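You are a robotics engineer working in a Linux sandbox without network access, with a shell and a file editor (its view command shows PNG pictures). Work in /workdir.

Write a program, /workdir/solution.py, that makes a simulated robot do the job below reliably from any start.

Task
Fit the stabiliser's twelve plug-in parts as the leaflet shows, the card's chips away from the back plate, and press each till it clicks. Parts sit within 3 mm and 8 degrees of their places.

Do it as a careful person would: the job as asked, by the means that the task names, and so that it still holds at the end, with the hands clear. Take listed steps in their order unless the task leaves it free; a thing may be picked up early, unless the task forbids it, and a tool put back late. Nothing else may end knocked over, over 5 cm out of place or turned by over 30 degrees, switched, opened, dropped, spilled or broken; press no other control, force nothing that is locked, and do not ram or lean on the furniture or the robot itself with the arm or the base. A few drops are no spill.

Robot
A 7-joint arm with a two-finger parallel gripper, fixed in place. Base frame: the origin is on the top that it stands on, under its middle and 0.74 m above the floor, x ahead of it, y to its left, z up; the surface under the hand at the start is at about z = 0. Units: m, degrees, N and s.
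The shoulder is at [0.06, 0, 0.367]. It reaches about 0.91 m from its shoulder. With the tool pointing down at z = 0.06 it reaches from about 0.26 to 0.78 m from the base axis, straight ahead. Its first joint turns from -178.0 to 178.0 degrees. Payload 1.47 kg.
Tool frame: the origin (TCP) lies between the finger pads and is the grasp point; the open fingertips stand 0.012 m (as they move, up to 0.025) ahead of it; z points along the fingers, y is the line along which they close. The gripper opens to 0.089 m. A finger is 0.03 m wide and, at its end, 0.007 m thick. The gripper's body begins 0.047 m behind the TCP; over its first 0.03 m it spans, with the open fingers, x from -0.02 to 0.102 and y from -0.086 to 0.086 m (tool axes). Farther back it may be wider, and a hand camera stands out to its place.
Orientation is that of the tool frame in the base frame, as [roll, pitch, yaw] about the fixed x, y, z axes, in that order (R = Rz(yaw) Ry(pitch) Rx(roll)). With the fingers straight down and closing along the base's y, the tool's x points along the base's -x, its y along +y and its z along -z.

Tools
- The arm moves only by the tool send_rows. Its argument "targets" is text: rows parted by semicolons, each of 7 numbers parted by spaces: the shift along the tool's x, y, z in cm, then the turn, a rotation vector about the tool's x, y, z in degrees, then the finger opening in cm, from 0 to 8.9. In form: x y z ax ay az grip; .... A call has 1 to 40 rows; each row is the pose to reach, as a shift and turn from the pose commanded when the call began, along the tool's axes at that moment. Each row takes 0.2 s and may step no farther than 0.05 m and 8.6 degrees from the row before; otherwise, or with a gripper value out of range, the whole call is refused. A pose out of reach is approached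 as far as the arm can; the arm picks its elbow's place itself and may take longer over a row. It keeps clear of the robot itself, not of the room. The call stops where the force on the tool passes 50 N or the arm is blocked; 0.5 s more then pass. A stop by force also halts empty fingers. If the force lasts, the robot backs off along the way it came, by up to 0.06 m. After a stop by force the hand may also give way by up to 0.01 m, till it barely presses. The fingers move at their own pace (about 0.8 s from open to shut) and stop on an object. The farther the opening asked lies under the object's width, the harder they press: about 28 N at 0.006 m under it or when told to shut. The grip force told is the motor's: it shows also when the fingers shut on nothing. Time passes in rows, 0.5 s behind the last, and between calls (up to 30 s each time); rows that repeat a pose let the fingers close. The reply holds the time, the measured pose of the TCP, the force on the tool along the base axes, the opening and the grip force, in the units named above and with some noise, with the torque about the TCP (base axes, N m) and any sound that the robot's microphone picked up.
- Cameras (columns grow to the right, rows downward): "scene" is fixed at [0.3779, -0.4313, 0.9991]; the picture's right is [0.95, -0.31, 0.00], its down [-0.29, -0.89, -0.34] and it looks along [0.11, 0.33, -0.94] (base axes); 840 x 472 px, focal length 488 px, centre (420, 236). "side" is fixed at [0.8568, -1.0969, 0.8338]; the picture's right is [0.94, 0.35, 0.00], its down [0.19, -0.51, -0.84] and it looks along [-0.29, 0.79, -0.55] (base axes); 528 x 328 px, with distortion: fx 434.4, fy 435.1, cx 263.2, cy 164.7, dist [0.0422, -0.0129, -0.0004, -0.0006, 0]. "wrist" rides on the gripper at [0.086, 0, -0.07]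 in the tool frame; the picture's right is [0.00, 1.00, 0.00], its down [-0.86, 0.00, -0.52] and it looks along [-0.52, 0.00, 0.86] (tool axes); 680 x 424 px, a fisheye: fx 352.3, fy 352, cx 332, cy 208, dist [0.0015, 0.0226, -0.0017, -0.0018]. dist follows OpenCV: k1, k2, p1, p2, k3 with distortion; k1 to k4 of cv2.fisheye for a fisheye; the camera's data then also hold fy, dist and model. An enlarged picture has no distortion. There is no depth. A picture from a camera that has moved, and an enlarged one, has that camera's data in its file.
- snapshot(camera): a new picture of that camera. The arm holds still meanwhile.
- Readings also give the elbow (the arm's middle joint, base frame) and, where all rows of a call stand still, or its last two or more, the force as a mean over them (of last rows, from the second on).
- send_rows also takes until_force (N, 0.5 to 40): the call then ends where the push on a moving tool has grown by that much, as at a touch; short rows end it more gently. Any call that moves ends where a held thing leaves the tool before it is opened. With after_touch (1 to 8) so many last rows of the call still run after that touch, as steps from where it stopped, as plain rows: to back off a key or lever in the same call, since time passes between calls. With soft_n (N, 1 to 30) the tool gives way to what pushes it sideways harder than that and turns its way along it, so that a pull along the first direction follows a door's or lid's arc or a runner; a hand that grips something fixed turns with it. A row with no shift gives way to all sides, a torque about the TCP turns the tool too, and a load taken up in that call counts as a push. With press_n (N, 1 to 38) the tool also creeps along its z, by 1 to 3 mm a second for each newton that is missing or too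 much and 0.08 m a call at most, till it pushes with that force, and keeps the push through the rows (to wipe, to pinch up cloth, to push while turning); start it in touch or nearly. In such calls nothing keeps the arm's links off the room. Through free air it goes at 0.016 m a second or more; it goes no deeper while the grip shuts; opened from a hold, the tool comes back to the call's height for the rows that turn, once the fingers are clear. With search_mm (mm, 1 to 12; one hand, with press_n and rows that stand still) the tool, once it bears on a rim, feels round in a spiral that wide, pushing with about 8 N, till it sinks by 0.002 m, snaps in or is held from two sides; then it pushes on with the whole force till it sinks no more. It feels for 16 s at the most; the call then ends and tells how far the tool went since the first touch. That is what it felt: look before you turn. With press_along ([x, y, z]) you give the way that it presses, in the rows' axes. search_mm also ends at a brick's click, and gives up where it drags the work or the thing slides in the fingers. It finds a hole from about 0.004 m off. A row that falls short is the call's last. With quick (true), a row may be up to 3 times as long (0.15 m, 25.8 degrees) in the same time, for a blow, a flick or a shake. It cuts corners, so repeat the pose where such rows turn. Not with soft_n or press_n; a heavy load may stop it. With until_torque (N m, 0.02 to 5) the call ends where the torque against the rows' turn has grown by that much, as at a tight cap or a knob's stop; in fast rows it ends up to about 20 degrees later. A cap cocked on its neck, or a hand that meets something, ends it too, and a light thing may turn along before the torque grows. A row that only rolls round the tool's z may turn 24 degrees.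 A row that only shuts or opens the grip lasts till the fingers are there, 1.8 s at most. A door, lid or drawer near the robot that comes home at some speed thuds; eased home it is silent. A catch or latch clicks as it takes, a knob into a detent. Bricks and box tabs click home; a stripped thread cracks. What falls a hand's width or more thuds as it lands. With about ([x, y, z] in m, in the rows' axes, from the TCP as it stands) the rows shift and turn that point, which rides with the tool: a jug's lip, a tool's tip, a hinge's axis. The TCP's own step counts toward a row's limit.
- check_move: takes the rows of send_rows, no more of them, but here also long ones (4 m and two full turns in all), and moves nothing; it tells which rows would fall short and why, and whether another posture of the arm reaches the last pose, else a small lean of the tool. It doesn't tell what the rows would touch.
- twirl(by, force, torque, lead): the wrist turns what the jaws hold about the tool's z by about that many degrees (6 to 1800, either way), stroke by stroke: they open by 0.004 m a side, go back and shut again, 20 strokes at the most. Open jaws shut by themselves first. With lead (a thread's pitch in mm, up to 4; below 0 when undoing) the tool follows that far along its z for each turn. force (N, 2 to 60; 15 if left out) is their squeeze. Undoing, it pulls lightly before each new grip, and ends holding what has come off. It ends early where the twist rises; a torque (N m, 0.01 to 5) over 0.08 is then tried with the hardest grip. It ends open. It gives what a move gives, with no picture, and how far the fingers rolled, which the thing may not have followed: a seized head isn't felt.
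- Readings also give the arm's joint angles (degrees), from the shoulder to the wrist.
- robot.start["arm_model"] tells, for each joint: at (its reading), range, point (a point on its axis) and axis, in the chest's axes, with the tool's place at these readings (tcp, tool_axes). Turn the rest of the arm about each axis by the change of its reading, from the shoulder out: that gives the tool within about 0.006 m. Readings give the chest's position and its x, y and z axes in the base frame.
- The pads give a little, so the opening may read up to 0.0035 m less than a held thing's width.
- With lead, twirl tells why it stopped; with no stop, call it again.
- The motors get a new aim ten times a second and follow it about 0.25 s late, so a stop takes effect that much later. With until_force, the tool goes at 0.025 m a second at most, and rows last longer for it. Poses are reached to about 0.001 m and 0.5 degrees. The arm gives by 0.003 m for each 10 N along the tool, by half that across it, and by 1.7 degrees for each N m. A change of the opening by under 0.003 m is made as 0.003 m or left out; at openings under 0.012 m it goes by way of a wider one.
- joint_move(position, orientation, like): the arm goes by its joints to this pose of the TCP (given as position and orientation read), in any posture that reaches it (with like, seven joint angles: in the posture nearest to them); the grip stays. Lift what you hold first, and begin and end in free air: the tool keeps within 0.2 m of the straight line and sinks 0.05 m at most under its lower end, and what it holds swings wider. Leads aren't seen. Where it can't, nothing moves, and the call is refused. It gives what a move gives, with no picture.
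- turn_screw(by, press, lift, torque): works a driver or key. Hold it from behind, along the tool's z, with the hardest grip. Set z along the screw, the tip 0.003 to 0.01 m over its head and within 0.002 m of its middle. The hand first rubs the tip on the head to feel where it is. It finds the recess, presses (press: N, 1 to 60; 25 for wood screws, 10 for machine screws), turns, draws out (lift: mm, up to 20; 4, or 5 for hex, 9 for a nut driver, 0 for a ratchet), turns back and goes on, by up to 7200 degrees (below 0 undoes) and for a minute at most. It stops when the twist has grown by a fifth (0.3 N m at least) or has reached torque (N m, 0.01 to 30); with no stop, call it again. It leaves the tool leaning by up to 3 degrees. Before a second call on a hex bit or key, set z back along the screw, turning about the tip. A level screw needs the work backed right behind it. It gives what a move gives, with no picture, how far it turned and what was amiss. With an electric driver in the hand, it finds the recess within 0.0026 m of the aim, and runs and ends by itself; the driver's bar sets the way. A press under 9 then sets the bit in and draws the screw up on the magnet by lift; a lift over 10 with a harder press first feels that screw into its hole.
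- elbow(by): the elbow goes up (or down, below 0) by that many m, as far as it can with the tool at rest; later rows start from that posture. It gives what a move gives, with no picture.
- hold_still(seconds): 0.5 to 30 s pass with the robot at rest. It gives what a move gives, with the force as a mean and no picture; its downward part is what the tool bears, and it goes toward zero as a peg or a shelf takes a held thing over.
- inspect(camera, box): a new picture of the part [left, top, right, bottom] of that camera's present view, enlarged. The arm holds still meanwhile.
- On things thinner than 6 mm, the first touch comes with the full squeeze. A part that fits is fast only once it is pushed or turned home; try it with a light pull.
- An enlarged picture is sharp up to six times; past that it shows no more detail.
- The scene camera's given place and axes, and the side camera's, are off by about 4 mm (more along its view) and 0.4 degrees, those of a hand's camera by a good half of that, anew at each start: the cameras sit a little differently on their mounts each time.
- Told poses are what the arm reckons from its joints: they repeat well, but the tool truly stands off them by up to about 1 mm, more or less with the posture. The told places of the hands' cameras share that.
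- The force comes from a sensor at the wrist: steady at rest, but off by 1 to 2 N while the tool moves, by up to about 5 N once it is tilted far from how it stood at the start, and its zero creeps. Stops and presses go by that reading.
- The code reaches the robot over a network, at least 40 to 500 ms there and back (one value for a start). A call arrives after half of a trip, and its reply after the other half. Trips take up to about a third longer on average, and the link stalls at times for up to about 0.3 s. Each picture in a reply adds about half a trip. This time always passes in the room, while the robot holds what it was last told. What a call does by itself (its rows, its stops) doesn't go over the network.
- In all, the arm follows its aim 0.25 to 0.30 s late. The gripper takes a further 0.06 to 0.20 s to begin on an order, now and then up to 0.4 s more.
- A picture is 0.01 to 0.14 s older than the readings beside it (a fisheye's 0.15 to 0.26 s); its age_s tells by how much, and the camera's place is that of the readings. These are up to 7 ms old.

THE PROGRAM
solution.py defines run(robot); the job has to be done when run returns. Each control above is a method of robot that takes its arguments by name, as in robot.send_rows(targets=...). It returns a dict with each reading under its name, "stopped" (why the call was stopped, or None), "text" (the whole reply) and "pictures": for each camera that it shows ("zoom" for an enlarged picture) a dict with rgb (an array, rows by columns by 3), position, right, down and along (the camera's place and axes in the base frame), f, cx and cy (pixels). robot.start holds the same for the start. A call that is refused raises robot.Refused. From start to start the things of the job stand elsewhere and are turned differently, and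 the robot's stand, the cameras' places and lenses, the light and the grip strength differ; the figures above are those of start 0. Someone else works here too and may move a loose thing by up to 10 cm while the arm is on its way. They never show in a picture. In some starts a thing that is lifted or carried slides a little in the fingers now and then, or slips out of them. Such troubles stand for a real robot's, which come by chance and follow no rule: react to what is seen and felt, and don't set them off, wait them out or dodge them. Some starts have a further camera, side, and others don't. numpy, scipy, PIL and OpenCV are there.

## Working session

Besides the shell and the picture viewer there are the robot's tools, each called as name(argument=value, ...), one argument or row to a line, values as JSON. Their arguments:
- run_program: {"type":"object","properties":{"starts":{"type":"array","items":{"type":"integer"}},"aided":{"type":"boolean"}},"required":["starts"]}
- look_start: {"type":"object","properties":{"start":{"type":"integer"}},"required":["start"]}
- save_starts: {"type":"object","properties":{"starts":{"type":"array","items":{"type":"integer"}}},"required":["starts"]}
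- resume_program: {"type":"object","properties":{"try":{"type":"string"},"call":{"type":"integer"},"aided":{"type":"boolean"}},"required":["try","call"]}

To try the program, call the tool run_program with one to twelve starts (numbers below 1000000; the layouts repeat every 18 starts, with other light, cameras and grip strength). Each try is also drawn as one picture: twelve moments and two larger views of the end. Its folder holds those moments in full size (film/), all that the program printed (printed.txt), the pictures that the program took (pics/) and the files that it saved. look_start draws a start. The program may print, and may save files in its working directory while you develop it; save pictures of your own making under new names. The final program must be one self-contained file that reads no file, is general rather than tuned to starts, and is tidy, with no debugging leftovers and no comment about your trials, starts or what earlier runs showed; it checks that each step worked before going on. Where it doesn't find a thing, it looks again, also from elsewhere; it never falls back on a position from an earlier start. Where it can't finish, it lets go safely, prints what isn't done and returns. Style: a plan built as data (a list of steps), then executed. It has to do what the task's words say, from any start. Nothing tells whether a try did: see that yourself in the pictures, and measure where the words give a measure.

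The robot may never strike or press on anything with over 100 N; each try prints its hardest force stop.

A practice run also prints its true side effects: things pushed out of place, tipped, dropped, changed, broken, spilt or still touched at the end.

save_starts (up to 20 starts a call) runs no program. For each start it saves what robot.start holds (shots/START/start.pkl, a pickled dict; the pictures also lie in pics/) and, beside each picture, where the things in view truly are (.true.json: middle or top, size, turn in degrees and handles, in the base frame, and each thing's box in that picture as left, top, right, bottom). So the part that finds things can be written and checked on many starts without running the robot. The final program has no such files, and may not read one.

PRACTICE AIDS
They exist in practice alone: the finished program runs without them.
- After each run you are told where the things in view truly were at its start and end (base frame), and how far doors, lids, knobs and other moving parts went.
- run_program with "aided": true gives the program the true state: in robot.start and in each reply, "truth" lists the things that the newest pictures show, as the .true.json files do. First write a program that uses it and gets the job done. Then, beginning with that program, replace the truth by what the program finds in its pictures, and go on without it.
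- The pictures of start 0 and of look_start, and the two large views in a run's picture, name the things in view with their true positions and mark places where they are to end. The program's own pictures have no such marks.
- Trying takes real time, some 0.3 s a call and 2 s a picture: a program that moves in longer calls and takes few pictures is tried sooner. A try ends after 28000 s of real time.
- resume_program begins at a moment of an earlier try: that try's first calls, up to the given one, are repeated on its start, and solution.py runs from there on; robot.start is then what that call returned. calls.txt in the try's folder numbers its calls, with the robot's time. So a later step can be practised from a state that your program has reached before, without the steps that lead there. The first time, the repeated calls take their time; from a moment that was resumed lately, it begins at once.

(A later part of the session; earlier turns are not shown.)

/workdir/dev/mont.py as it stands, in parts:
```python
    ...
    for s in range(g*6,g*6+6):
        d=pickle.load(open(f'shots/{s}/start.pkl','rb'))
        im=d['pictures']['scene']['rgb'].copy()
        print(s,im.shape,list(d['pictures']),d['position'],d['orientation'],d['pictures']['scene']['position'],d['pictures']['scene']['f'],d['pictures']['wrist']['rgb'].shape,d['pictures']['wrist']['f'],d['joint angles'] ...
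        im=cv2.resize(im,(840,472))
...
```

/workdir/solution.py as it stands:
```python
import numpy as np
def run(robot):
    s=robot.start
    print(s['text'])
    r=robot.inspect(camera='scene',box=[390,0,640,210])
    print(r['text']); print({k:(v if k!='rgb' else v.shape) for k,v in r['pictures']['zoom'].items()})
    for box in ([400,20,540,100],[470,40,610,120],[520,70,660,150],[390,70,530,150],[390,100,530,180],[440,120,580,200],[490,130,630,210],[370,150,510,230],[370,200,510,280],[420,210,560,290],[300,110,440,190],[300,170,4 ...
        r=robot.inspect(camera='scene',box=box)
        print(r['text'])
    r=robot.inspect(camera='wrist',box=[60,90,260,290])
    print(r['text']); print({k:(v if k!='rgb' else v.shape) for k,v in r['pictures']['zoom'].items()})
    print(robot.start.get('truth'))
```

View /workdir/view/a.png

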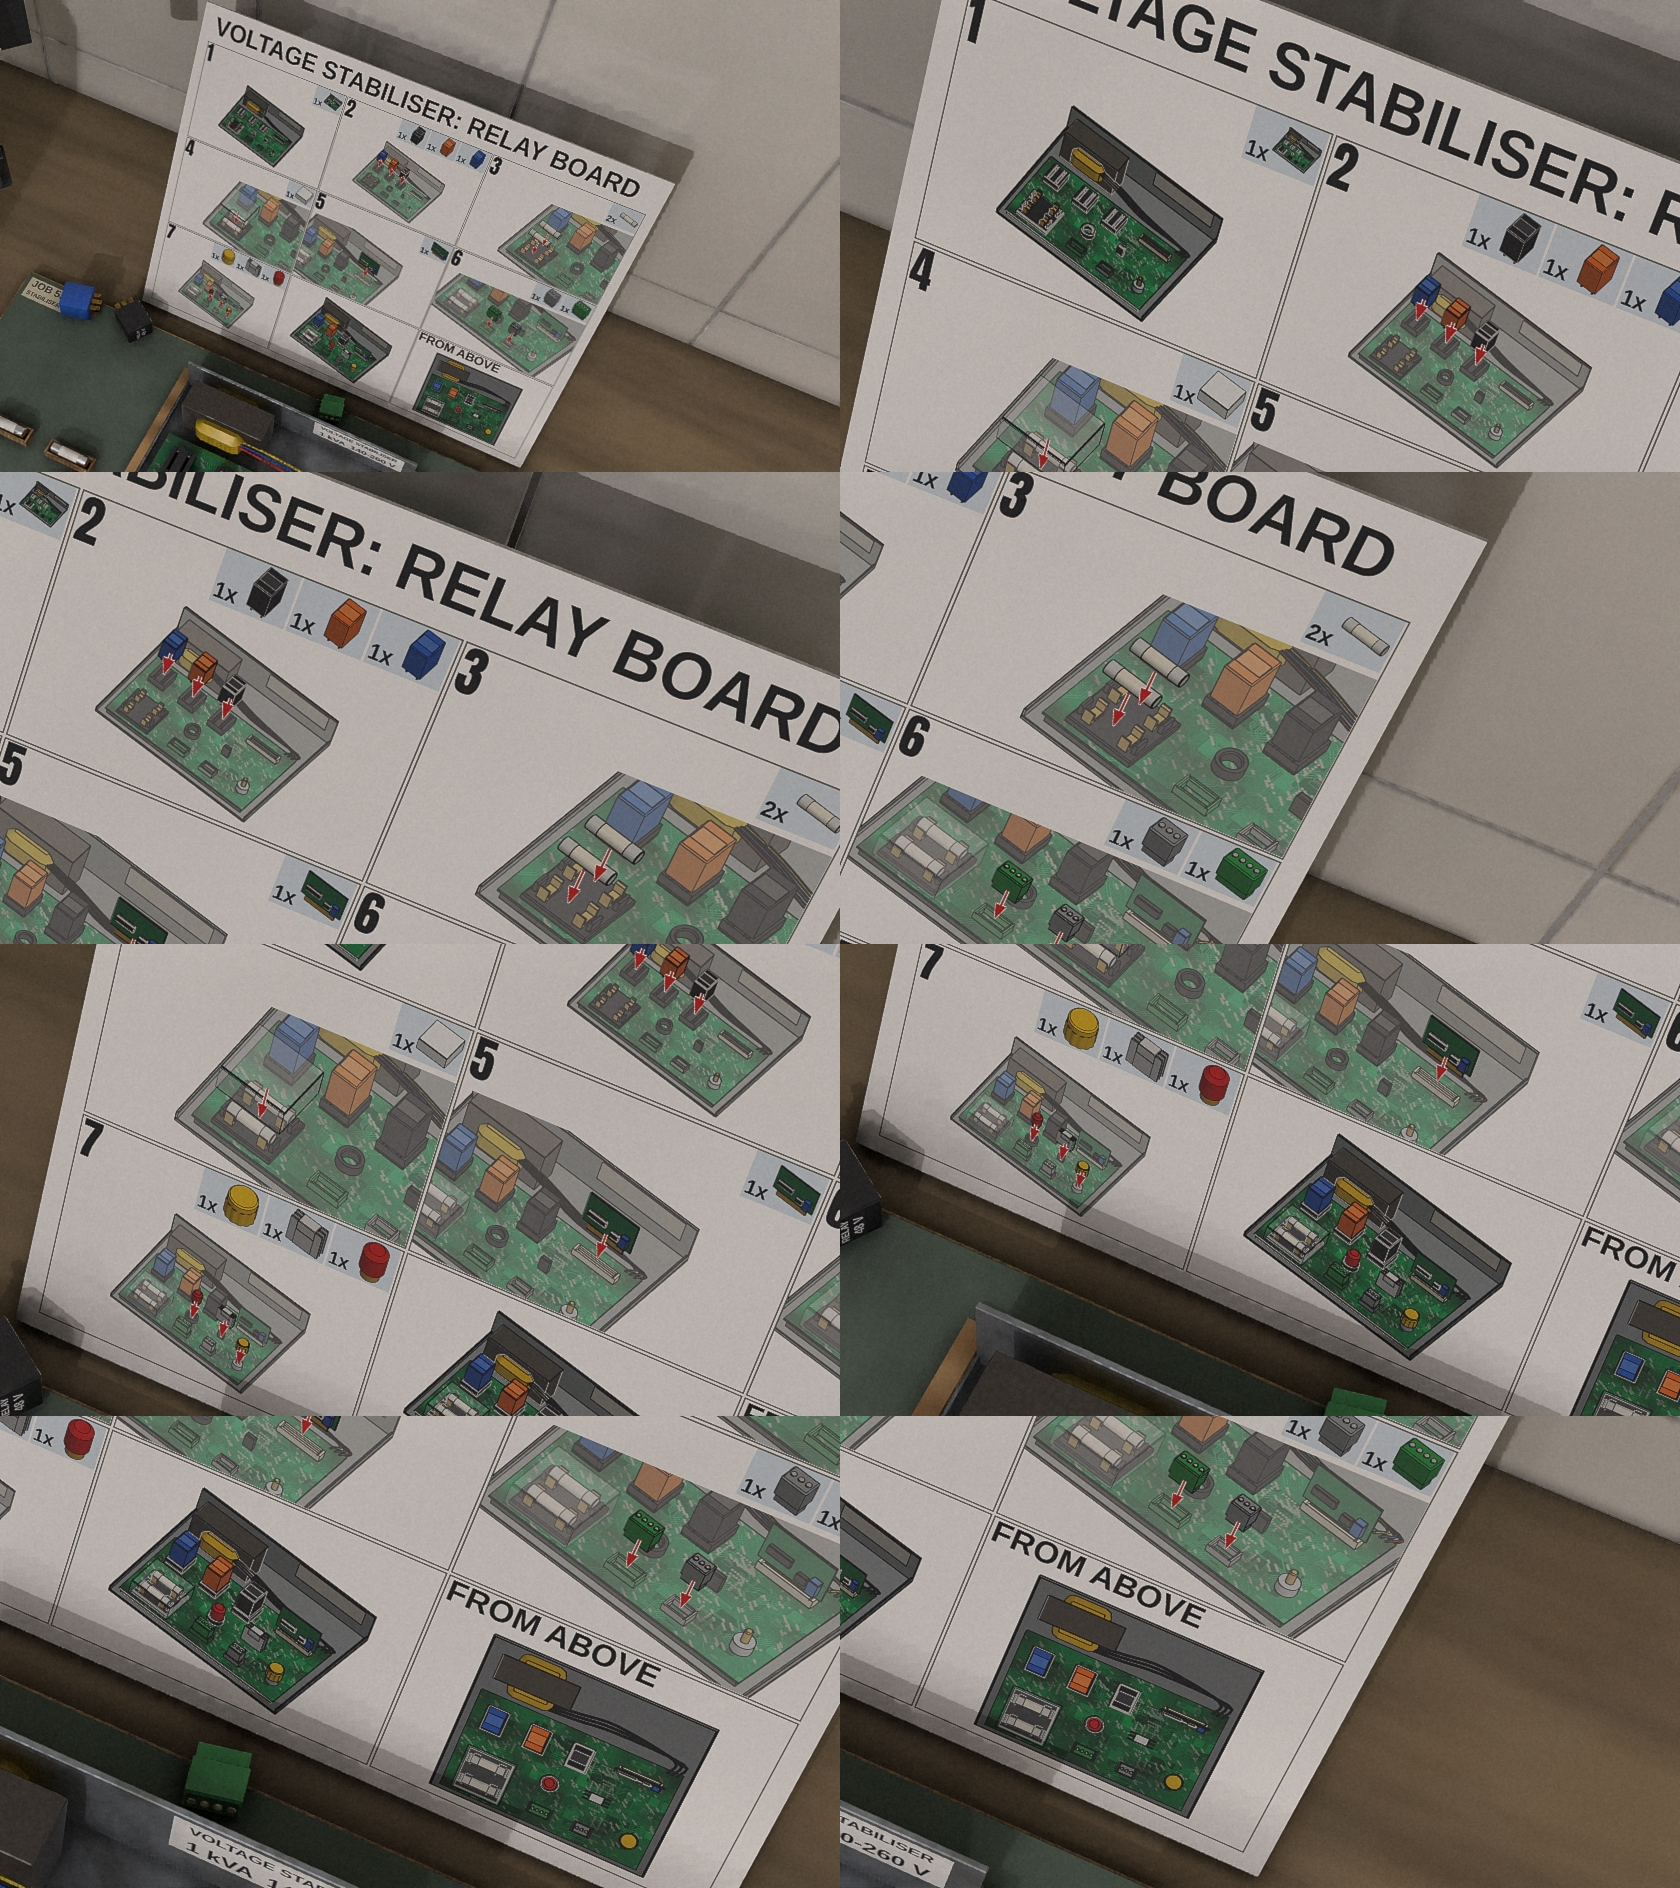

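View /workdir/view/b.png

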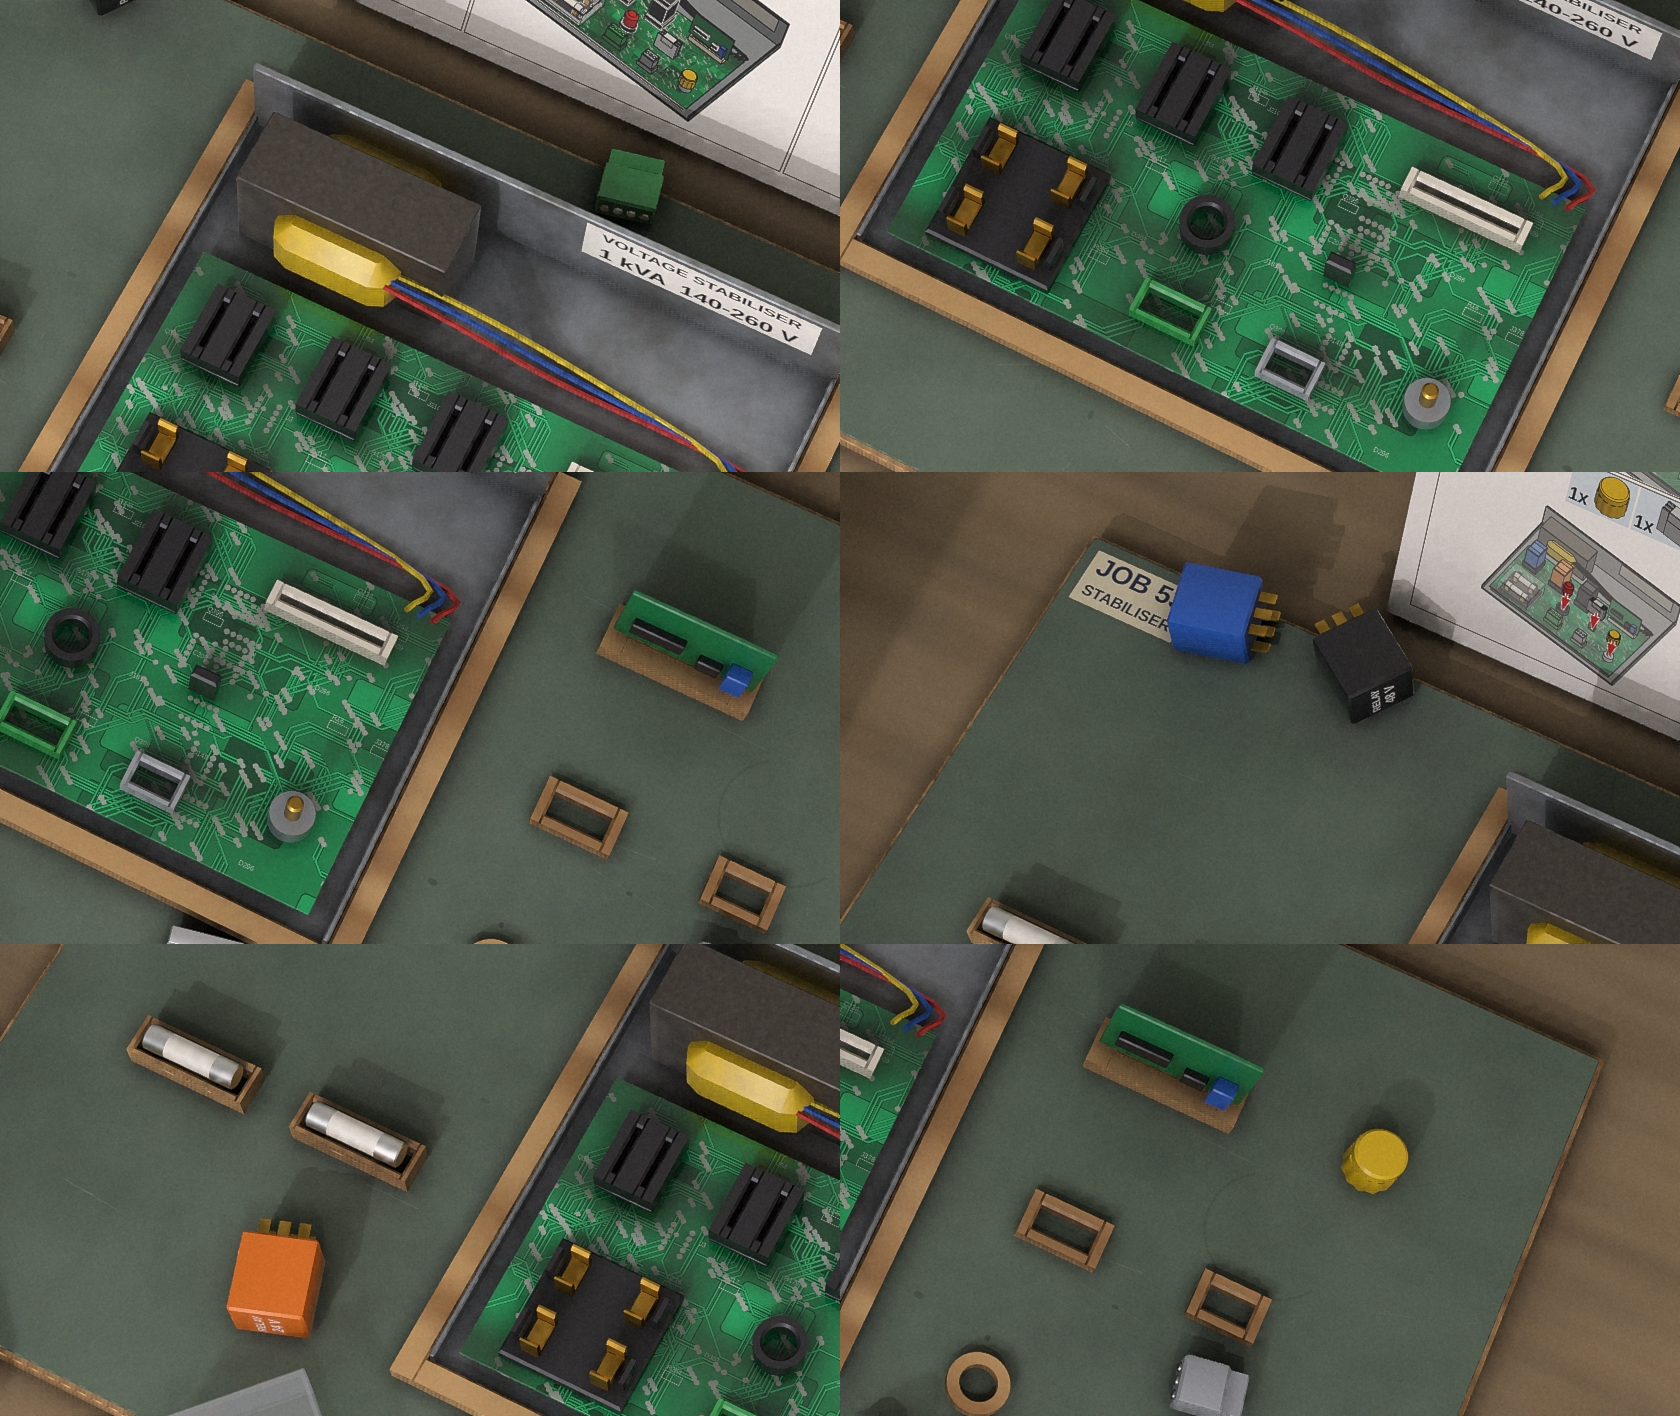

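```bash
cd /workdir; cat > dev/truth.py <<'E'
import json,numpy as np,glob,sys
def load(s):
    T={}
    for f in sorted(glob.glob(f'shots/{s}/pics/*.true.json')):
        for t in json.load(open(f))['things']:
            T[(t['name'],tuple(t['centre']))]=t
    return list(T.values())
def frame(T):
    for t in T:
        if t['name']=='stabiliser chassis': return np.array(t['centre'])*[1,1,0],np.radians(t['yaw'])
    for t in T:
        if t['name']=='control card':
            a=np.radians(t['yaw']);R=Rz(a)
            return np.array(t['centre'])*[1,1,0]-R@[.19,.054,0],a
def Rz(a): return np.array([[np.cos(a),-np.sin(a),0],[np.sin(a),np.cos(a),0],[0,0,1]])
if __name__=='__main__':
  for s in map(int,sys.argv[1:]):
    T=load(s);c,a=frame(T);R=Rz(a)
    print('START',s,'chassis',c,np.degrees(a).round(1), 'robot in chassis frame',(R.T@(-c))[:2].round(3))
    for t in sorted(T,key=lambda t:t['name']):
        if 'stabiliser' in t['name'] and 'leaf' not in t['name'] or 'cartridge' in t['name'] : continue
        p=R.T@(np.array(t['centre'])-c)
        print(f"  {t['name']:18s} {p[0]*1000:5.0f} {p[1]*1000:5.0f} {p[2]*1000:3.0f} yaw {(t['yaw']-np.degrees(a)+180)%360-180:4.0f} tilt {t['tilt']:3d} r={np.hypot(*t['centre'][:2]):.2f}")
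E
python3 dev/truth.py 4 5 6 7 8 9 10 11 12 13 14 15 16 17
```

```text
START 4 chassis [0.49  0.272 0.   ] 0.0 robot in chassis frame [-0.49  -0.272]
  black relay         -151    71  22 yaw   76 tilt  90 r=0.48
  blue relay           -82  -121  22 yaw   51 tilt  90 r=0.44
  control card         190    54  34 yaw    0 tilt   1 r=0.75
  fuse cover          -190  -104  23 yaw    0 tilt   0 r=0.34
  green link block      81   123  18 yaw  -20 tilt  90 r=0.69
  grey link block      279    95  18 yaw   91 tilt  90 r=0.85
  heat sink             95  -127  16 yaw   11 tilt  90 r=0.60
  orange relay        -240    -2  22 yaw  102 tilt  90 r=0.37
  pilot lamp           148  -190   8 yaw -124 tilt  90 r=0.64
  trimmer cap          231    16  19 yaw  140 tilt   0 r=0.78
START 5 chassis [0.49  0.272 0.   ] 0.0 robot in chassis frame [-0.49  -0.272]
  black relay         -164    84  22 yaw   85 tilt  90 r=0.48
  blue relay          -244    94  22 yaw   41 tilt  90 r=0.44
  control card         190    54  34 yaw    0 tilt   1 r=0.75
  fuse cover          -215  -122  23 yaw  -93 tilt   0 r=0.31
  green link block     210   105  18 yaw -158 tilt  90 r=0.80
  grey link block       18  -120  18 yaw   72 tilt  90 r=0.53
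  heat sink            127  -125  16 yaw -163 tilt  90 r=0.63
  orange relay        -230    29  22 yaw  145 tilt  90 r=0.40
  pilot lamp            78  -147  19 yaw   26 tilt  90 r=0.58
  stabiliser leaflet    -0   258 133 yaw    0 tilt   0 r=0.72
  trimmer cap          236    22  19 yaw  -76 tilt   0 r=0.78
START 6 chassis [ 0.51  -0.272  0.   ] 180.0 robot in chassis frame [ 0.51  -0.272]
  black relay         -210     2  22 yaw  -96 tilt  90 r=0.77
  blue relay             7  -126  22 yaw   29 tilt  90 r=0.52
  control card         190    54  34 yaw    0 tilt   1 r=0.46
  fuse cover          -153  -160  23 yaw  130 tilt   0 r=0.67
  green link block    -158     2  18 yaw   46 tilt  90 r=0.72
  grey link block      277    97  18 yaw   73 tilt  90 r=0.44
  heat sink            225   112  16 yaw   24 tilt  90 r=0.48
  orange relay        -232  -161  22 yaw  -92 tilt  90 r=0.75
  pilot lamp            62  -126  19 yaw   84 tilt  90 r=0.47
  stabiliser leaflet   -12   256 133 yaw   -1 tilt   0 r=0.74
  trimmer cap          140  -161  19 yaw  164 tilt   0 r=0.39
START 7 chassis [0.482 0.239 0.   ] -135.0 robot in chassis frame [ 0.51  -0.172]
  black relay         -151    52  22 yaw   79 tilt  90 r=0.70
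  blue relay          -153   -86  22 yaw   72 tilt  90 r=0.67
  control card         190    54  34 yaw    0 tilt   1 r=0.39
  fuse cover           -96  -160  23 yaw  -79 tilt   0 r=0.61
  green link block     145     8  18 yaw   75 tilt  90 r=0.41
  grey link block      216  -115  18 yaw  -50 tilt  90 r=0.30
  heat sink            284    75  16 yaw  -28 tilt  90 r=0.33
  orange relay        -242   102  22 yaw  -29 tilt  90 r=0.80
  pilot lamp           115  -149  19 yaw   79 tilt  90 r=0.40
  stabiliser leaflet    -0   257 133 yaw    0 tilt   0 r=0.67
  trimmer cap          192  -161  19 yaw   16 tilt   0 r=0.32
START 8 chassis [0.49  0.272 0.   ] 0.0 robot in chassis frame [-0.49  -0.272]
  black relay         -151    20  22 yaw  145 tilt  90 r=0.45
  blue relay          -148  -142  22 yaw  142 tilt  90 r=0.37
  control card         190    54  34 yaw    0 tilt   1 r=0.75
  fuse cover          -216  -112  23 yaw  -46 tilt   0 r=0.32
  green link block     213   128  18 yaw  -12 tilt  90 r=0.81
  grey link block      102  -137  18 yaw  123 tilt  90 r=0.61
  heat sink             -6  -129  16 yaw  118 tilt  90 r=0.50
  orange relay        -279    43  30 yaw    0 tilt   0 r=0.38
  pilot lamp           168  -181  13 yaw  -96 tilt   0 r=0.66
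  trimmer cap          250    62  19 yaw   68 tilt   0 r=0.81
START 9 chassis [0.49  0.222 0.   ] 0.0 robot in chassis frame [-0.49  -0.222]
  black relay         -179   147  18 yaw   90 tilt 118 r=0.48
  blue relay          -218   -78  22 yaw  166 tilt  90 r=0.31
  control card         190    54  34 yaw    0 tilt   1 r=0.73
  fuse cover          -106  -142  23 yaw  172 tilt   0 r=0.39
  green link block     180    88  18 yaw  -43 tilt  90 r=0.74
  grey link block      244   117  18 yaw -118 tilt  90 r=0.81
  heat sink            279    63  16 yaw  -59 tilt  90 r=0.82
  orange relay        -240   107  22 yaw -175 tilt  90 r=0.41
  pilot lamp           136  -148  19 yaw -140 tilt  90 r=0.63
  trimmer cap          267   -25  19 yaw  141 tilt   0 r=0.78
START 10 chassis [0.44  0.322 0.   ] 0.0 robot in chassis frame [-0.44  -0.322]
  black relay          -21   127  22 yaw   73 tilt  90 r=0.61
  blue relay          -154   -83  22 yaw   50 tilt  90 r=0.37
  control card         190    54  34 yaw    0 tilt   1 r=0.73
  fuse cover          -178  -150  23 yaw -173 tilt   0 r=0.31
  green link block      55   122  18 yaw  104 tilt  90 r=0.66
  grey link block      230   108  18 yaw -171 tilt  90 r=0.80
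  heat sink            150   -95  16 yaw  167 tilt  90 r=0.63
  orange relay        -271   126  22 yaw   21 tilt  90 r=0.48
  pilot lamp           287   -80  19 yaw -126 tilt  90 r=0.77
  stabiliser leaflet     0   258 133 yaw    0 tilt   0 r=0.73
  trimmer cap          209   -90  19 yaw  -86 tilt   0 r=0.69
START 11 chassis [ 0.539 -0.083  0.   ] -45.0 robot in chassis frame [-0.44  -0.322]
  black relay         -184    95  22 yaw  109 tilt  90 r=0.49
  blue relay          -239    57  22 yaw  144 tilt  90 r=0.43
  control card         190    54  34 yaw    0 tilt   1 r=0.73
  fuse cover          -190  -105  23 yaw    0 tilt   0 r=0.33
  green link block     175    14  18 yaw   82 tilt  90 r=0.70
  grey link block      231    25  18 yaw  171 tilt  90 r=0.76
  heat sink             98  -147  16 yaw   31 tilt  90 r=0.57
  orange relay        -281    70  22 yaw   29 tilt  90 r=0.42
  pilot lamp           185  -151  19 yaw  -55 tilt  90 r=0.65
  stabiliser leaflet    -8   252 133 yaw    0 tilt   0 r=0.72
  trimmer cap          209  -110  19 yaw  -71 tilt   0 r=0.68
START 12 chassis [0.44  0.272 0.   ] 0.0 robot in chassis frame [-0.44  -0.272]
  black relay         -151    62  22 yaw  -71 tilt  90 r=0.44
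  blue relay          -189  -111  22 yaw   95 tilt  90 r=0.30
  control card         190    54  34 yaw    0 tilt   1 r=0.71
  fuse cover          -271   114  23 yaw  -13 tilt   0 r=0.42
  green link block     186    89  18 yaw  -16 tilt  90 r=0.72
  grey link block       97  -157  18 yaw   35 tilt  90 r=0.55
  heat sink            289   -31  16 yaw  -16 tilt  90 r=0.77
  orange relay        -269     8  22 yaw -176 tilt  90 r=0.33
  pilot lamp           193  -149  19 yaw   93 tilt  90 r=0.64
  stabiliser leaflet    17   258 133 yaw    0 tilt   0 r=0.70
  trimmer cap          274    56  19 yaw -176 tilt   0 r=0.79
START 13 chassis [0.44  0.322 0.   ] 0.0 robot in chassis frame [-0.44  -0.322]
  black relay         -167    21  22 yaw  137 tilt  90 r=0.44
  blue relay          -229    33  22 yaw  116 tilt  90 r=0.41
  control card         190    54  34 yaw    0 tilt   1 r=0.73
  fuse cover          -171  -130  23 yaw  121 tilt   0 r=0.33
  green link block     155   115  18 yaw  -62 tilt  90 r=0.74
  grey link block      190  -158  18 yaw -133 tilt  90 r=0.65
  heat sink            234   108  16 yaw    2 tilt  90 r=0.80
  orange relay        -239   114  22 yaw   56 tilt  90 r=0.48
  pilot lamp           150  -151  19 yaw   57 tilt  90 r=0.61
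  stabiliser leaflet     0   258 133 yaw    0 tilt   0 r=0.73
  trimmer cap           57  -129  19 yaw  -38 tilt   0 r=0.53
START 14 chassis [0.44  0.272 0.   ] 0.0 robot in chassis frame [-0.44  -0.272]
  black relay         -170     8  22 yaw   56 tilt  90 r=0.39
  blue relay          -274   100  22 yaw  144 tilt  90 r=0.41
  control card         190    54  34 yaw    0 tilt   1 r=0.71
  fuse cover          -172  -136  23 yaw -111 tilt   0 r=0.30
  green link block     182   121  18 yaw   12 tilt  90 r=0.74
  grey link block      115  -148  18 yaw   14 tilt  90 r=0.57
  heat sink            173  -116  16 yaw   75 tilt  90 r=0.63
  orange relay        -244    32  22 yaw   26 tilt  90 r=0.36
  pilot lamp           269   106  19 yaw  -95 tilt  90 r=0.80
  stabiliser leaflet     0   258 133 yaw    0 tilt   0 r=0.69
  trimmer cap          252    38  19 yaw  -18 tilt   0 r=0.76
START 15 chassis [0.49  0.322 0.   ] 0.0 robot in chassis frame [-0.49  -0.322]
  black relay         -171   124  22 yaw   45 tilt  90 r=0.55
  blue relay          -271    64  22 yaw  105 tilt  90 r=0.44
  control card         190    54  34 yaw    0 tilt   1 r=0.78
  fuse cover          -168  -118  23 yaw    0 tilt   0 r=0.38
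  green link block     208   130  18 yaw  140 tilt  90 r=0.83
  grey link block      156  -194  12 yaw   37 tilt 180 r=0.66
  heat sink            102  -127  16 yaw -176 tilt  90 r=0.62
  orange relay        -233   120  22 yaw   52 tilt  90 r=0.51
  pilot lamp          -108  -124  19 yaw  174 tilt  90 r=0.43
  trimmer cap          160  -105  19 yaw  -46 tilt   0 r=0.69
START 16 chassis [0.49  0.272 0.   ] 0.0 robot in chassis frame [-0.49  -0.272]
  black relay         -157    43  22 yaw   97 tilt  90 r=0.46
  blue relay          -283    75  22 yaw   11 tilt  90 r=0.40
  control card         190    54  34 yaw    0 tilt   1 r=0.75
  fuse cover          -169  -115  23 yaw   31 tilt   0 r=0.36
  green link block     128   154  12 yaw  179 tilt 180 r=0.75
  grey link block      244   115  18 yaw -159 tilt  90 r=0.83
  heat sink            130  -129  16 yaw   40 tilt  90 r=0.64
  orange relay         -79  -124  22 yaw   49 tilt  90 r=0.44
  pilot lamp           259    17  19 yaw   69 tilt  90 r=0.80
  trimmer cap          239   -43  19 yaw  107 tilt   0 r=0.76
START 17 chassis [0.39  0.322 0.   ] 0.0 robot in chassis frame [-0.39  -0.322]
  black relay         -184    82  22 yaw  146 tilt  90 r=0.45
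  blue relay          -269    93  22 yaw  168 tilt  90 r=0.43
  control card         190    54  34 yaw    0 tilt   1 r=0.69
  fuse cover          -171  -134  23 yaw  -24 tilt   0 r=0.29
  green link block     101   131  18 yaw   69 tilt  90 r=0.67
  grey link block      194   -85  18 yaw  133 tilt  90 r=0.63
  heat sink            161  -151  16 yaw -164 tilt  90 r=0.58
  orange relay        -272    29  22 yaw   48 tilt  90 r=0.37
  pilot lamp           270   -45  19 yaw  -56 tilt  90 r=0.72
  stabiliser leaflet     0   258 133 yaw    0 tilt   0 r=0.70
  trimmer cap          274    85  19 yaw  -26 tilt   0 r=0.78
```

save_starts(
  starts=[18,19,20,21,22,23,24,25,26,27,28,29,30,31,32,33,34,35,36,54],
)

```text
shots/18: start.pkl, pics/000_scene.true.json, pics/000_wrist.true.json, pics/000_side.true.json
shots/19: start.pkl, pics/000_scene.true.json, pics/000_wrist.true.json, pics/000_side.true.json
shots/20: start.pkl, pics/000_scene.true.json, pics/000_wrist.true.json, pics/000_side.true.json
shots/21: start.pkl, pics/000_scene.true.json, pics/000_wrist.true.json, pics/000_side.true.json
shots/22: start.pkl, pics/000_scene.true.json, pics/000_wrist.true.json, pics/000_side.true.json
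shots/23: start.pkl, pics/000_scene.true.json, pics/000_wrist.true.json, pics/000_side.true.json
shots/24: start.pkl, pics/000_scene.true.json, pics/000_wrist.true.json, pics/000_side.true.json
shots/25: start.pkl, pics/000_scene.true.json, pics/000_wrist.true.json, pics/000_side.true.json
shots/26: start.pkl, pics/000_scene.true.json, pics/000_wrist.true.json, pics/000_side.true.json
shots/27: start.pkl, pics/000_scene.true.json, pics/000_wrist.true.json, pics/000_side.true.json
shots/28: start.pkl, pics/000_scene.true.json, pics/000_wrist.true.json, pics/000_side.true.json
shots/29: start.pkl, pics/000_scene.true.json, pics/000_wrist.true.json, pics/000_side.true.json
shots/30: start.pkl, pics/000_scene.true.json, pics/000_wrist.true.json, pics/000_side.true.json
shots/31: start.pkl, pics/000_scene.true.json, pics/000_wrist.true.json, pics/000_side.true.json
shots/32: start.pkl, pics/000_scene.true.json, pics/000_wrist.true.json, pics/000_side.true.json
shots/33: start.pkl, pics/000_scene.true.json, pics/000_wrist.true.json, pics/000_side.true.json
shots/34: start.pkl, pics/000_scene.true.json, pics/000_wrist.true.json, pics/000_side.true.json
shots/35: start.pkl, pics/000_scene.true.json, pics/000_wrist.true.json, pics/000_side.true.json
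shots/36: start.pkl, pics/000_scene.true.json, pics/000_wrist.true.json, pics/000_side.true.json
shots/54: start.pkl, pics/000_scene.true.json, pics/000_wrist.true.json, pics/000_side.true.json
```

View /workdir/runs/002_start0/film.png

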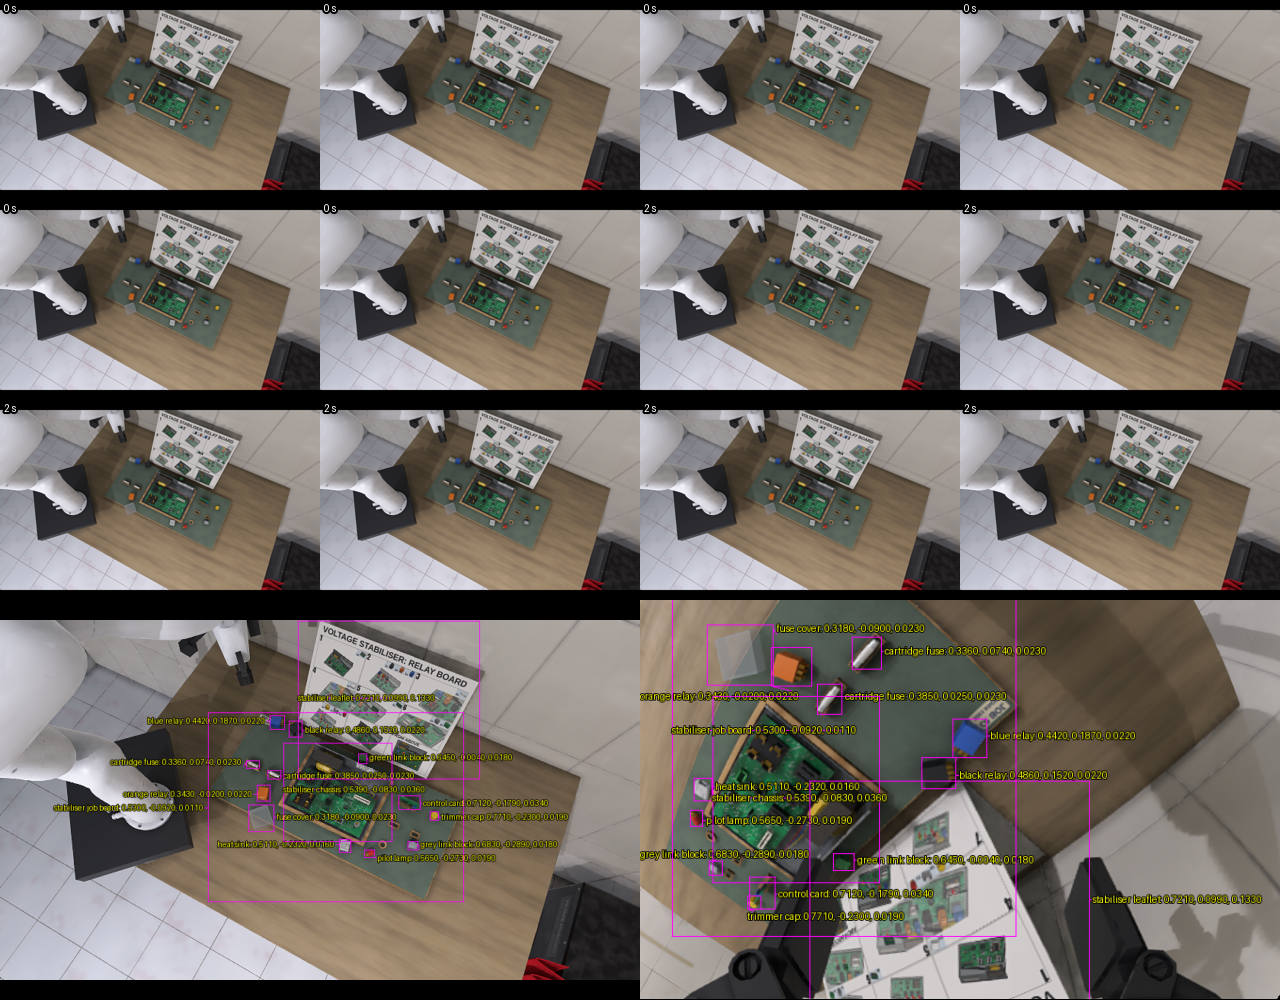

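```bash
cd /workdir; cat > dev/cmp.py <<'E'
import sys;sys.path.insert(0,'dev')
from truth import *
import pickle
for s in list(range(18,37))+[54]:
    A=load(s%18);B=load(s)
    d=[]
    for t in B:
        c=[u for u in A if u['name']==t['name']]
        if not c: continue
        u=min(c,key=lambda u:np.linalg.norm(np.subtract(u['centre'],t['centre'])))
        e=np.linalg.norm(np.subtract(u['centre'],t['centre']))
        if e>0.0011 or abs(u['yaw']-t['yaw'])>1 or u['tilt']!=t['tilt']: d.append((t['name'],round(e,3),u['yaw'],t['yaw'],u['tilt'],t['tilt']))
    a=pickle.load(open(f'shots/{s}/start.pkl','rb'));b=pickle.load(open(f'shots/{s%18}/start.pkl','rb'))
    print(s,d,a['position'],b['position'],a['pictures']['scene']['position'],b['pictures']['scene']['position'],a['pictures']['scene']['f'],a['pictures']['wrist']['f'],a['pictures']['wrist']['cx'],a['pictures']['wrist']['dist'],a['width'])
E
python3 dev/cmp.py
```

```text
18 [] [0.4413, -0.1992, 0.3549] [0.3867, 0.1703, 0.3194] [ 0.5662 -0.0305  1.0363] [ 0.3779 -0.4313  0.9991] 545.0 352.3 332.0 [ 0.0015  0.0226 -0.0017 -0.0018] 0.0888
19 [] [0.458, 0.1701, 0.3539] [0.4583, -0.0658, 0.359] [ 0.4043 -0.2796  1.0405] [ 0.3938 -0.4182  1.0093] 636.7 352.3 332.0 [ 0.0015  0.0226 -0.0017 -0.0018] 0.0887
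20 [] [0.2949, 0.2991, 0.2649] [0.1791, 0.3852, 0.3196] [ 0.5371 -0.042   1.0117] [ 0.5522 -0.0996  1.3613] 561.1 352.3 332.0 [ 0.0015  0.0226 -0.0017 -0.0018] 0.0888
21 [] [0.4622, 0.0002, 0.2636] [0.4011, 0.3531, 0.3422] [0.2796 0.04   0.965 ] [ 0.3821 -0.0509  0.9575] 527.5 352.3 332.0 [ 0.0015  0.0226 -0.0017 -0.0018] 0.0887
22 [] [0.4411, 0.1163, 0.285] [0.4489, -0.113, 0.3296] [0.3633 0.1834 1.0202] [ 0.5301 -0.0028  1.0184] 648.4 352.3 332.0 [ 0.0015  0.0226 -0.0017 -0.0018] 0.0887
23 [] [0.448, 0.1163, 0.2989] [0.1705, 0.4656, 0.3137] [ 0.381  -0.1056  1.3443] [ 0.4501 -0.1741  1.0004] 648.4 352.3 332.0 [ 0.0015  0.0226 -0.0017 -0.0018] 0.0889
24 [('control card', np.float64(0.0), 180.0, -180.0, 1, 1), ('stabiliser job board', np.float64(0.0), 180.0, -180.0, 0, 0), ('stabiliser chassis', np.float64(0.0), 180.0, -180.0, 0, 0)] [0.4625, -0.0186, 0.2772] [0.2626, -0.4493, 0.3058] [ 0.7626 -0.0461  0.9768] [ 0.4061 -0.0325  1.0085] 577.8 352.3 332.0 [ 0.0015  0.0226 -0.0017 -0.0018] 0.0888
25 [] [0.4574, -0.0732, 0.333] [0.4592, -0.0566, 0.2853] [0.2331 0.5112 1.    ] [0.3536 0.6711 1.3272] 571.3 352.3 332.0 [ 0.0015  0.0226 -0.0017 -0.0018] 0.0887
26 [] [0.3749, 0.3321, 0.3019] [0.4613, 0.0344, 0.3042] [ 0.277  -0.1155  0.9601] [ 0.6714 -0.0103  0.989 ] 523.8 352.3 332.0 [ 0.0015  0.0226 -0.0017 -0.0018] 0.0888
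27 [] [0.4563, 0.075, 0.2643] [0.4426, -0.1355, 0.3301] [0.3918 0.193  1.028 ] [ 0.7374 -0.2755  1.3014] 503.6 352.3 332.0 [ 0.0015  0.0226 -0.0017 -0.0018] 0.0888
28 [] [0.3005, 0.3486, 0.3398] [0.3189, 0.2506, 0.2803] [ 0.397  -0.0047  1.0234] [0.6852 0.0786 1.0094] 563.6 352.3 332.0 [ 0.0015  0.0226 -0.0017 -0.0018] 0.0887
29 [] [0.4678, 0.2586, 0.2592] [0.4786, 0.2371, 0.2845] [ 0.3722 -0.2579  1.032 ] [ 0.3228 -0.2245  1.0184] 532.5 352.3 332.0 [ 0.0015  0.0226 -0.0017 -0.0018] 0.0889
30 [] [0.4203, 0.1462, 0.3023] [0.2495, 0.4672, 0.3212] [ 0.3183 -0.0407  1.0506] [0.6322 0.0131 1.0338] 527.9 352.3 332.0 [ 0.0015  0.0226 -0.0017 -0.0018] 0.0888
31 [] [0.4161, 0.3346, 0.3632] [0.2731, 0.3301, 0.333] [0.6018 0.1088 1.0101] [0.4939 0.0396 1.0154] 517.8 352.3 332.0 [ 0.0015  0.0226 -0.0017 -0.0018] 0.0887
32 [] [0.4525, 0.0978, 0.3019] [0.3896, 0.3651, 0.3641] [ 0.3872 -0.0964  1.3294] [ 0.4365 -0.0312  0.9849] 648.4 352.3 332.0 [ 0.0015  0.0226 -0.0017 -0.0018] 0.0889
33 [] [0.4615, -0.0373, 0.2718] [0.4595, -0.0567, 0.2857] [ 0.4004 -0.1117  0.9538] [0.6086 0.0761 0.9981] 648.4 352.3 332.0 [ 0.0015  0.0226 -0.0017 -0.0018] 0.0888
34 [] [0.4206, 0.0883, 0.3185] [0.4626, -0.0031, 0.3005] [0.6283 0.366  0.9789] [0.5859 0.0459 0.9849] 536.3 352.3 332.0 [ 0.0015  0.0226 -0.0017 -0.0018] 0.0888
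35 [] [0.0995, 0.4185, 0.2595] [0.2678, 0.2669, 0.2814] [0.5023 0.0759 0.9956] [0.5344 0.4871 0.9757] 450.7 352.3 332.0 [ 0.0015  0.0226 -0.0017 -0.0018] 0.0888
36 [] [0.4538, -0.0917, 0.31] [0.3867, 0.1703, 0.3194] [0.5151 0.2348 1.3352] [ 0.3779 -0.4313  0.9991] 648.4 352.3 332.0 [ 0.0015  0.0226 -0.0017 -0.0018] 0.0887
54 [] [0.4366, 0.2658, 0.3151] [0.3867, 0.1703, 0.3194] [ 0.5101 -0.4353  1.0114] [ 0.3779 -0.4313  0.9991] 450.1 352.3 332.0 [ 0.0015  0.0226 -0.0017 -0.0018] 0.0887
```

```bash
cd /workdir
cat > dev/base.py <<'E'
import numpy as np, time, pickle
from scipy.spatial.transform import Rotation as Rot
def Rz(a): return Rot.from_euler('z',a,degrees=True).as_matrix()
def Ry(a): return Rot.from_euler('y',a,degrees=True).as_matrix()
def Rx(a): return Rot.from_euler('x',a,degrees=True).as_matrix()
DOWN=np.diag([-1.,1,-1])
class Bot:
    def __init__(s,robot):
        s.robot=robot; s.take(robot.start); s.grip=s.r['width']*100; s.log=[]
    def take(s,r):
        if 'position' in r:
            s.r=r; s.p=np.array(r['position']); s.R=Rot.from_euler('xyz',r['orientation'],degrees=True).as_matrix()
        return r
    def move(s,p,R=None,grip=None,step=.04,**kw):
        R=s.R if R is None else R
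        if grip is not None: s.grip=grip
        while True:
            d=s.R.T@(np.array(p)-s.p); w=Rot.from_matrix(s.R.T@R).as_rotvec(degrees=True)
            n=max(1,int(np.ceil(max(np.linalg.norm(d)/step,np.linalg.norm(w)/8))))
            rows=[' '.join(f'{v:.4f}' for v in [*(d*100*i/n),*(w*i/n),s.grip]) for i in range(1,min(n,40)+1)]
            t=time.time()
            r=s.take(s.robot.send_rows(targets=';'.join(rows),**kw))
            print('move',n,'rows',f'{time.time()-t:.1f}s', r['time_s'],'err',((s.p-p)*1000).round(2),Rot.from_matrix(s.R.T@R).as_rotvec(degrees=True).round(2),r['stopped'],list(r.get('pictures',{})),r['joint angles'],r['wrist_force'],r['width'],r['grip_force'])
            if n<=40 or r['stopped']: return r
    def shot(s,name,cam='wrist',box=None):
        t=time.time()
        r=s.robot.snapshot(camera=cam) if box is None else s.robot.inspect(camera=cam,box=[int(b) for b in box])
        pic=r['pictures'][cam if box is None else 'zoom']
        s.log.append(dict(name=name,cam=cam,box=box,pic=pic,p=s.p,R=s.R,q=s.r['joint angles'],width=s.r['width'],truth=r.get('truth')))
        print('shot',name,f'{time.time()-t:.1f}s',r['text'][:80].replace('\n','|'),pic['rgb'].shape)
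        return pic
    def save(s): pickle.dump(s.log,open('log.pkl','wb'))
def project(pic,P):
    d=np.array(P)-pic['position']; x,y,z=d@pic['right'],d@pic['down'],d@pic['along']
    if pic.get('model')=='fisheye':
        r=np.hypot(x,y);t=np.arctan2(r,z);k=pic['dist'];td=t*(1+k[0]*t**2+k[1]*t**4+k[2]*t**6+k[3]*t**8)
        return np.array([pic['cx']+pic['f']*td*x/r,pic['cy']+pic['fy']*td*y/r]).T
    return np.array([pic['cx']+pic['f']*x/z,pic['cy']+pic['f']*y/z]).T
E
cat dev/base.py - > solution.py <<'E'
def run(robot):
    import os; print(os.getcwd(), os.listdir('.'))
    b=Bot(robot); st=robot.start['pictures']
    r=b.move([.42,.12,.20],DOWN); print(r['text'])
    r=b.move([.42,.12,.20],DOWN)
    for g in (8.9,6,4,3,2,1,0):
        r=b.move([.42,.12,.20],DOWN,grip=g); r=b.move([.42,.12,.20],DOWN,grip=g)
        b.shot(f'w{g}')
        u=project(st['side'],[.42,.12,.235]); b.shot(f's{g}','side',[u[0]-44,u[1]-28,u[0]+44,u[1]+28])
    print(robot.check_move(targets='0 0 10 0 0 0 5; -50 0 10 0 0 0 5')) 
    for yaw in (20,-70):
      for g in (0,2.5,4.5,8.9):
        b.move([.42,.0,.20],Rz(yaw)@DOWN,grip=g); b.move([.42,.0,.20],Rz(yaw)@DOWN,grip=g)
        u=project(st['side'],[.42,.0,.24]); b.shot(f's{yaw}_{g}','side',[u[0]-44,u[1]-28,u[0]+44,u[1]+28])
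      u=project(st['side'],[.42,.0,.34]); b.shot(f's{yaw}_all','side',[u[0]-132,u[1]-82,u[0]+132,u[1]+82])
    b.save()
E
```

```text
(no output)
```

run_program(
  starts=[0],
)

```text
start 0: the program ran to its end; ended at 41 s after 57 calls; force stops 0; side effects: none; picture: runs/004_start0/film.png
truly, at the start (base frame, m): blue relay middle [0.442, 0.187, 0.022], turned 33.0 degrees; orange relay middle [0.343, -0.02, 0.022], turned 61.0 degrees; black relay middle [0.486, 0.152, 0.022], turned 28.0 degrees; cartridge fuse middle [0.385, 0.025, 0.023], turned -45.0 degrees; cartridge fuse middle [0.336, 0.074, 0.023], turned -45.0 degrees; fuse cover middle [0.318, -0.09, 0.023], turned 93.0 degrees; control card middle [0.712, -0.179, 0.034], turned -45.0 degrees; green link block middle [0.645, -0.004, 0.018], turned -33.0 degrees; grey link block middle [0.683, -0.289, 0.018], turned -125.0 degrees; pilot lamp middle [0.565, -0.273, 0.019], turned -105.0 degrees; heat sink middle [0.511, -0.232, 0.016], turned 57.0 degrees; trimmer cap middle [0.771, -0.23, 0.019], turned 14.0 degrees; stabiliser chassis middle [0.539, -0.083, 0.036], turned -45.0 degrees; stabiliser leaflet middle [0.721, 0.099, 0.133], turned -45.0 degrees; stabiliser job board middle [0.53, -0.092, 0.011], turned -45.0 degrees
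truly, at the end (base frame, m): blue relay middle [0.442, 0.187, 0.022], turned 33.0 degrees; orange relay middle [0.343, -0.02, 0.022], turned 61.0 degrees; black relay middle [0.486, 0.152, 0.022], turned 28.0 degrees; cartridge fuse middle [0.385, 0.025, 0.023], turned -45.0 degrees; cartridge fuse middle [0.336, 0.074, 0.023], turned -45.0 degrees; fuse cover middle [0.318, -0.09, 0.023], turned 93.0 degrees; control card middle [0.712, -0.179, 0.034], turned -45.0 degrees; green link block middle [0.645, -0.004, 0.018], turned -33.0 degrees; grey link block middle [0.683, -0.289, 0.018], turned -125.0 degrees; pilot lamp middle [0.565, -0.273, 0.019], turned -105.0 degrees; heat sink middle [0.511, -0.232, 0.016], turned 57.0 degrees; trimmer cap middle [0.771, -0.23, 0.019], turned 14.0 degrees; stabiliser chassis middle [0.539, -0.083, 0.036], turned -45.0 degrees; stabiliser job board middle [0.53, -0.092, 0.011], turned -45.0 degrees; stabiliser leaflet middle [0.721, 0.099, 0.133], turned -45.0 degrees
[73.2, -28.3, -74.4, 147.3, -37.8, 47.7, -171.7] [0.5, 0.2, 0.0] 0.0248 0.1
shot s20_2.5 0.3s 5.88 times; it has an f, cx and cy of its own (328, 528, 3)
move 1 rows 0.4s 26.0 err [-0.7  0.6  0.1] [-0.5  0.1 -0.4] None [] [73.7, -29.6, -74.5, 147.5, -40.0, 48.5, -169.2] [0.5, 0.1, 0.2] 0.0448 0.1
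move 1 rows 0.3s 26.8 err [ 0.7 -0.1 -0.1] [ 0.2 -0.   0.1] None [] [75.2, -31.4, -76.1, 146.8, -41.3, 49.7, -169.1] [0.4, 0.1, 0.0] 0.0448 0.0
shot s20_4.5 0.5s 5.88 times; it has an f, cx and cy of its own (328, 528, 3)
move 1 rows 0.4s 28.4 err [ 0.2 -0.5 -0.4] [-0.2 -0.2  0.1] None [] [76.0, -32.6, -76.7, 146.6, -42.9, 50.8, -167.8] [0.3, 0.1, 0.0] 0.0888 0.1
move 1 rows 0.2s 29.2 err [-0.5  0.8  0.5] [0.2 0.1 0. ] None [] [76.3, -34.5, -76.8, 146.7, -44.3, 51.7, -166.8] [0.3, 0.2, 0.1] 0.0888 0.1
shot s20_8.9 0.4s 5.88 times; it has an f, cx and cy of its own (328, 528, 3)
shot s20_all 0.3s 2.01 times; it has an f, cx and cy of its own (328, 528, 3)
move 12 rows 0.8s 32.7 err [ 0.4  0.  -0.5] [-0.   0.1 -0.2] None [] [63.0, -18.1, -64.3, 148.5, -24.7, 42.3, -91.2] [0.4, 0.2, 0.1] 0.0 20.6
move 1 rows 0.4s 33.6 err [-0.5 -0.8  0.6] [ 0.   0.1 -0. ] None [] [62.4, -18.7, -63.9, 148.7, -25.3, 42.6, -91.1] [0.5, 0.5, -0.1] 0.0 20.5
shot s-70_0 0.3s 5.88 times; it has an f, cx and cy of its own (328, 528, 3)
move 1 rows 0.3s 35.1 err [-0.5  0.2 -0.5] [ 0.   0.1 -0. ] None [] [62.7, -18.3, -64.1, 148.7, -25.0, 42.3, -91.1] [0.0, 0.2, -0.2] 0.0248 0.0
move 1 rows 0.2s 36.0 err [ 0.9 -0.1  0.3] [ 0.   0.1 -0. ] None [] [62.8, -18.3, -64.2, 148.5, -24.8, 42.4, -91.3] [0.0, 0.3, -0.2] 0.0248 0.0
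shot s-70_2.5 0.3s 5.88 times; it has an f, cx and cy of its own (328, 528, 3)
move 1 rows 0.3s 37.5 err [-0.4  0.1 -0.9] [ 0.3 -0.3 -0. ] None [] [62.7, -18.6, -64.4, 148.9, -24.8, 42.0, -91.5] [0.3, 0.5, 0.0] 0.0448 0.1
move 1 rows 0.2s 38.4 err [-0.1  0.1  0.5] [-0.4 -0.2  0. ] None [] [63.2, -18.2, -64.4, 148.2, -24.3, 42.9, -91.7] [0.1, 0.3, -0.2] 0.0448 0.0
shot s-70_4.5 0.4s 5.88 times; it has an f, cx and cy of its own (328, 528, 3)
move 1 rows 0.3s 39.9 err [-0.4 -0.1  0.2] [-0.   0.1 -0. ] None [] [62.5, -18.5, -63.8, 148.7, -25.1, 42.4, -91.1] [0.4, 0.4, -0.1] 0.0888 0.0
move 1 rows 0.2s 40.8 err [ 0.7 -0.4 -0.1] [-0.   0.2 -0. ] None [] [62.7, -18.2, -64.1, 148.5, -24.9, 42.3, -91.3] [0.3, 0.2, 0.0] 0.0888 0.0
shot s-70_8.9 0.3s 5.88 times; it has an f, cx and cy of its own (328, 528, 3)
shot s-70_all 0.3s 2.01 times; it has an f, cx and cy of its own (328, 528, 3)
```

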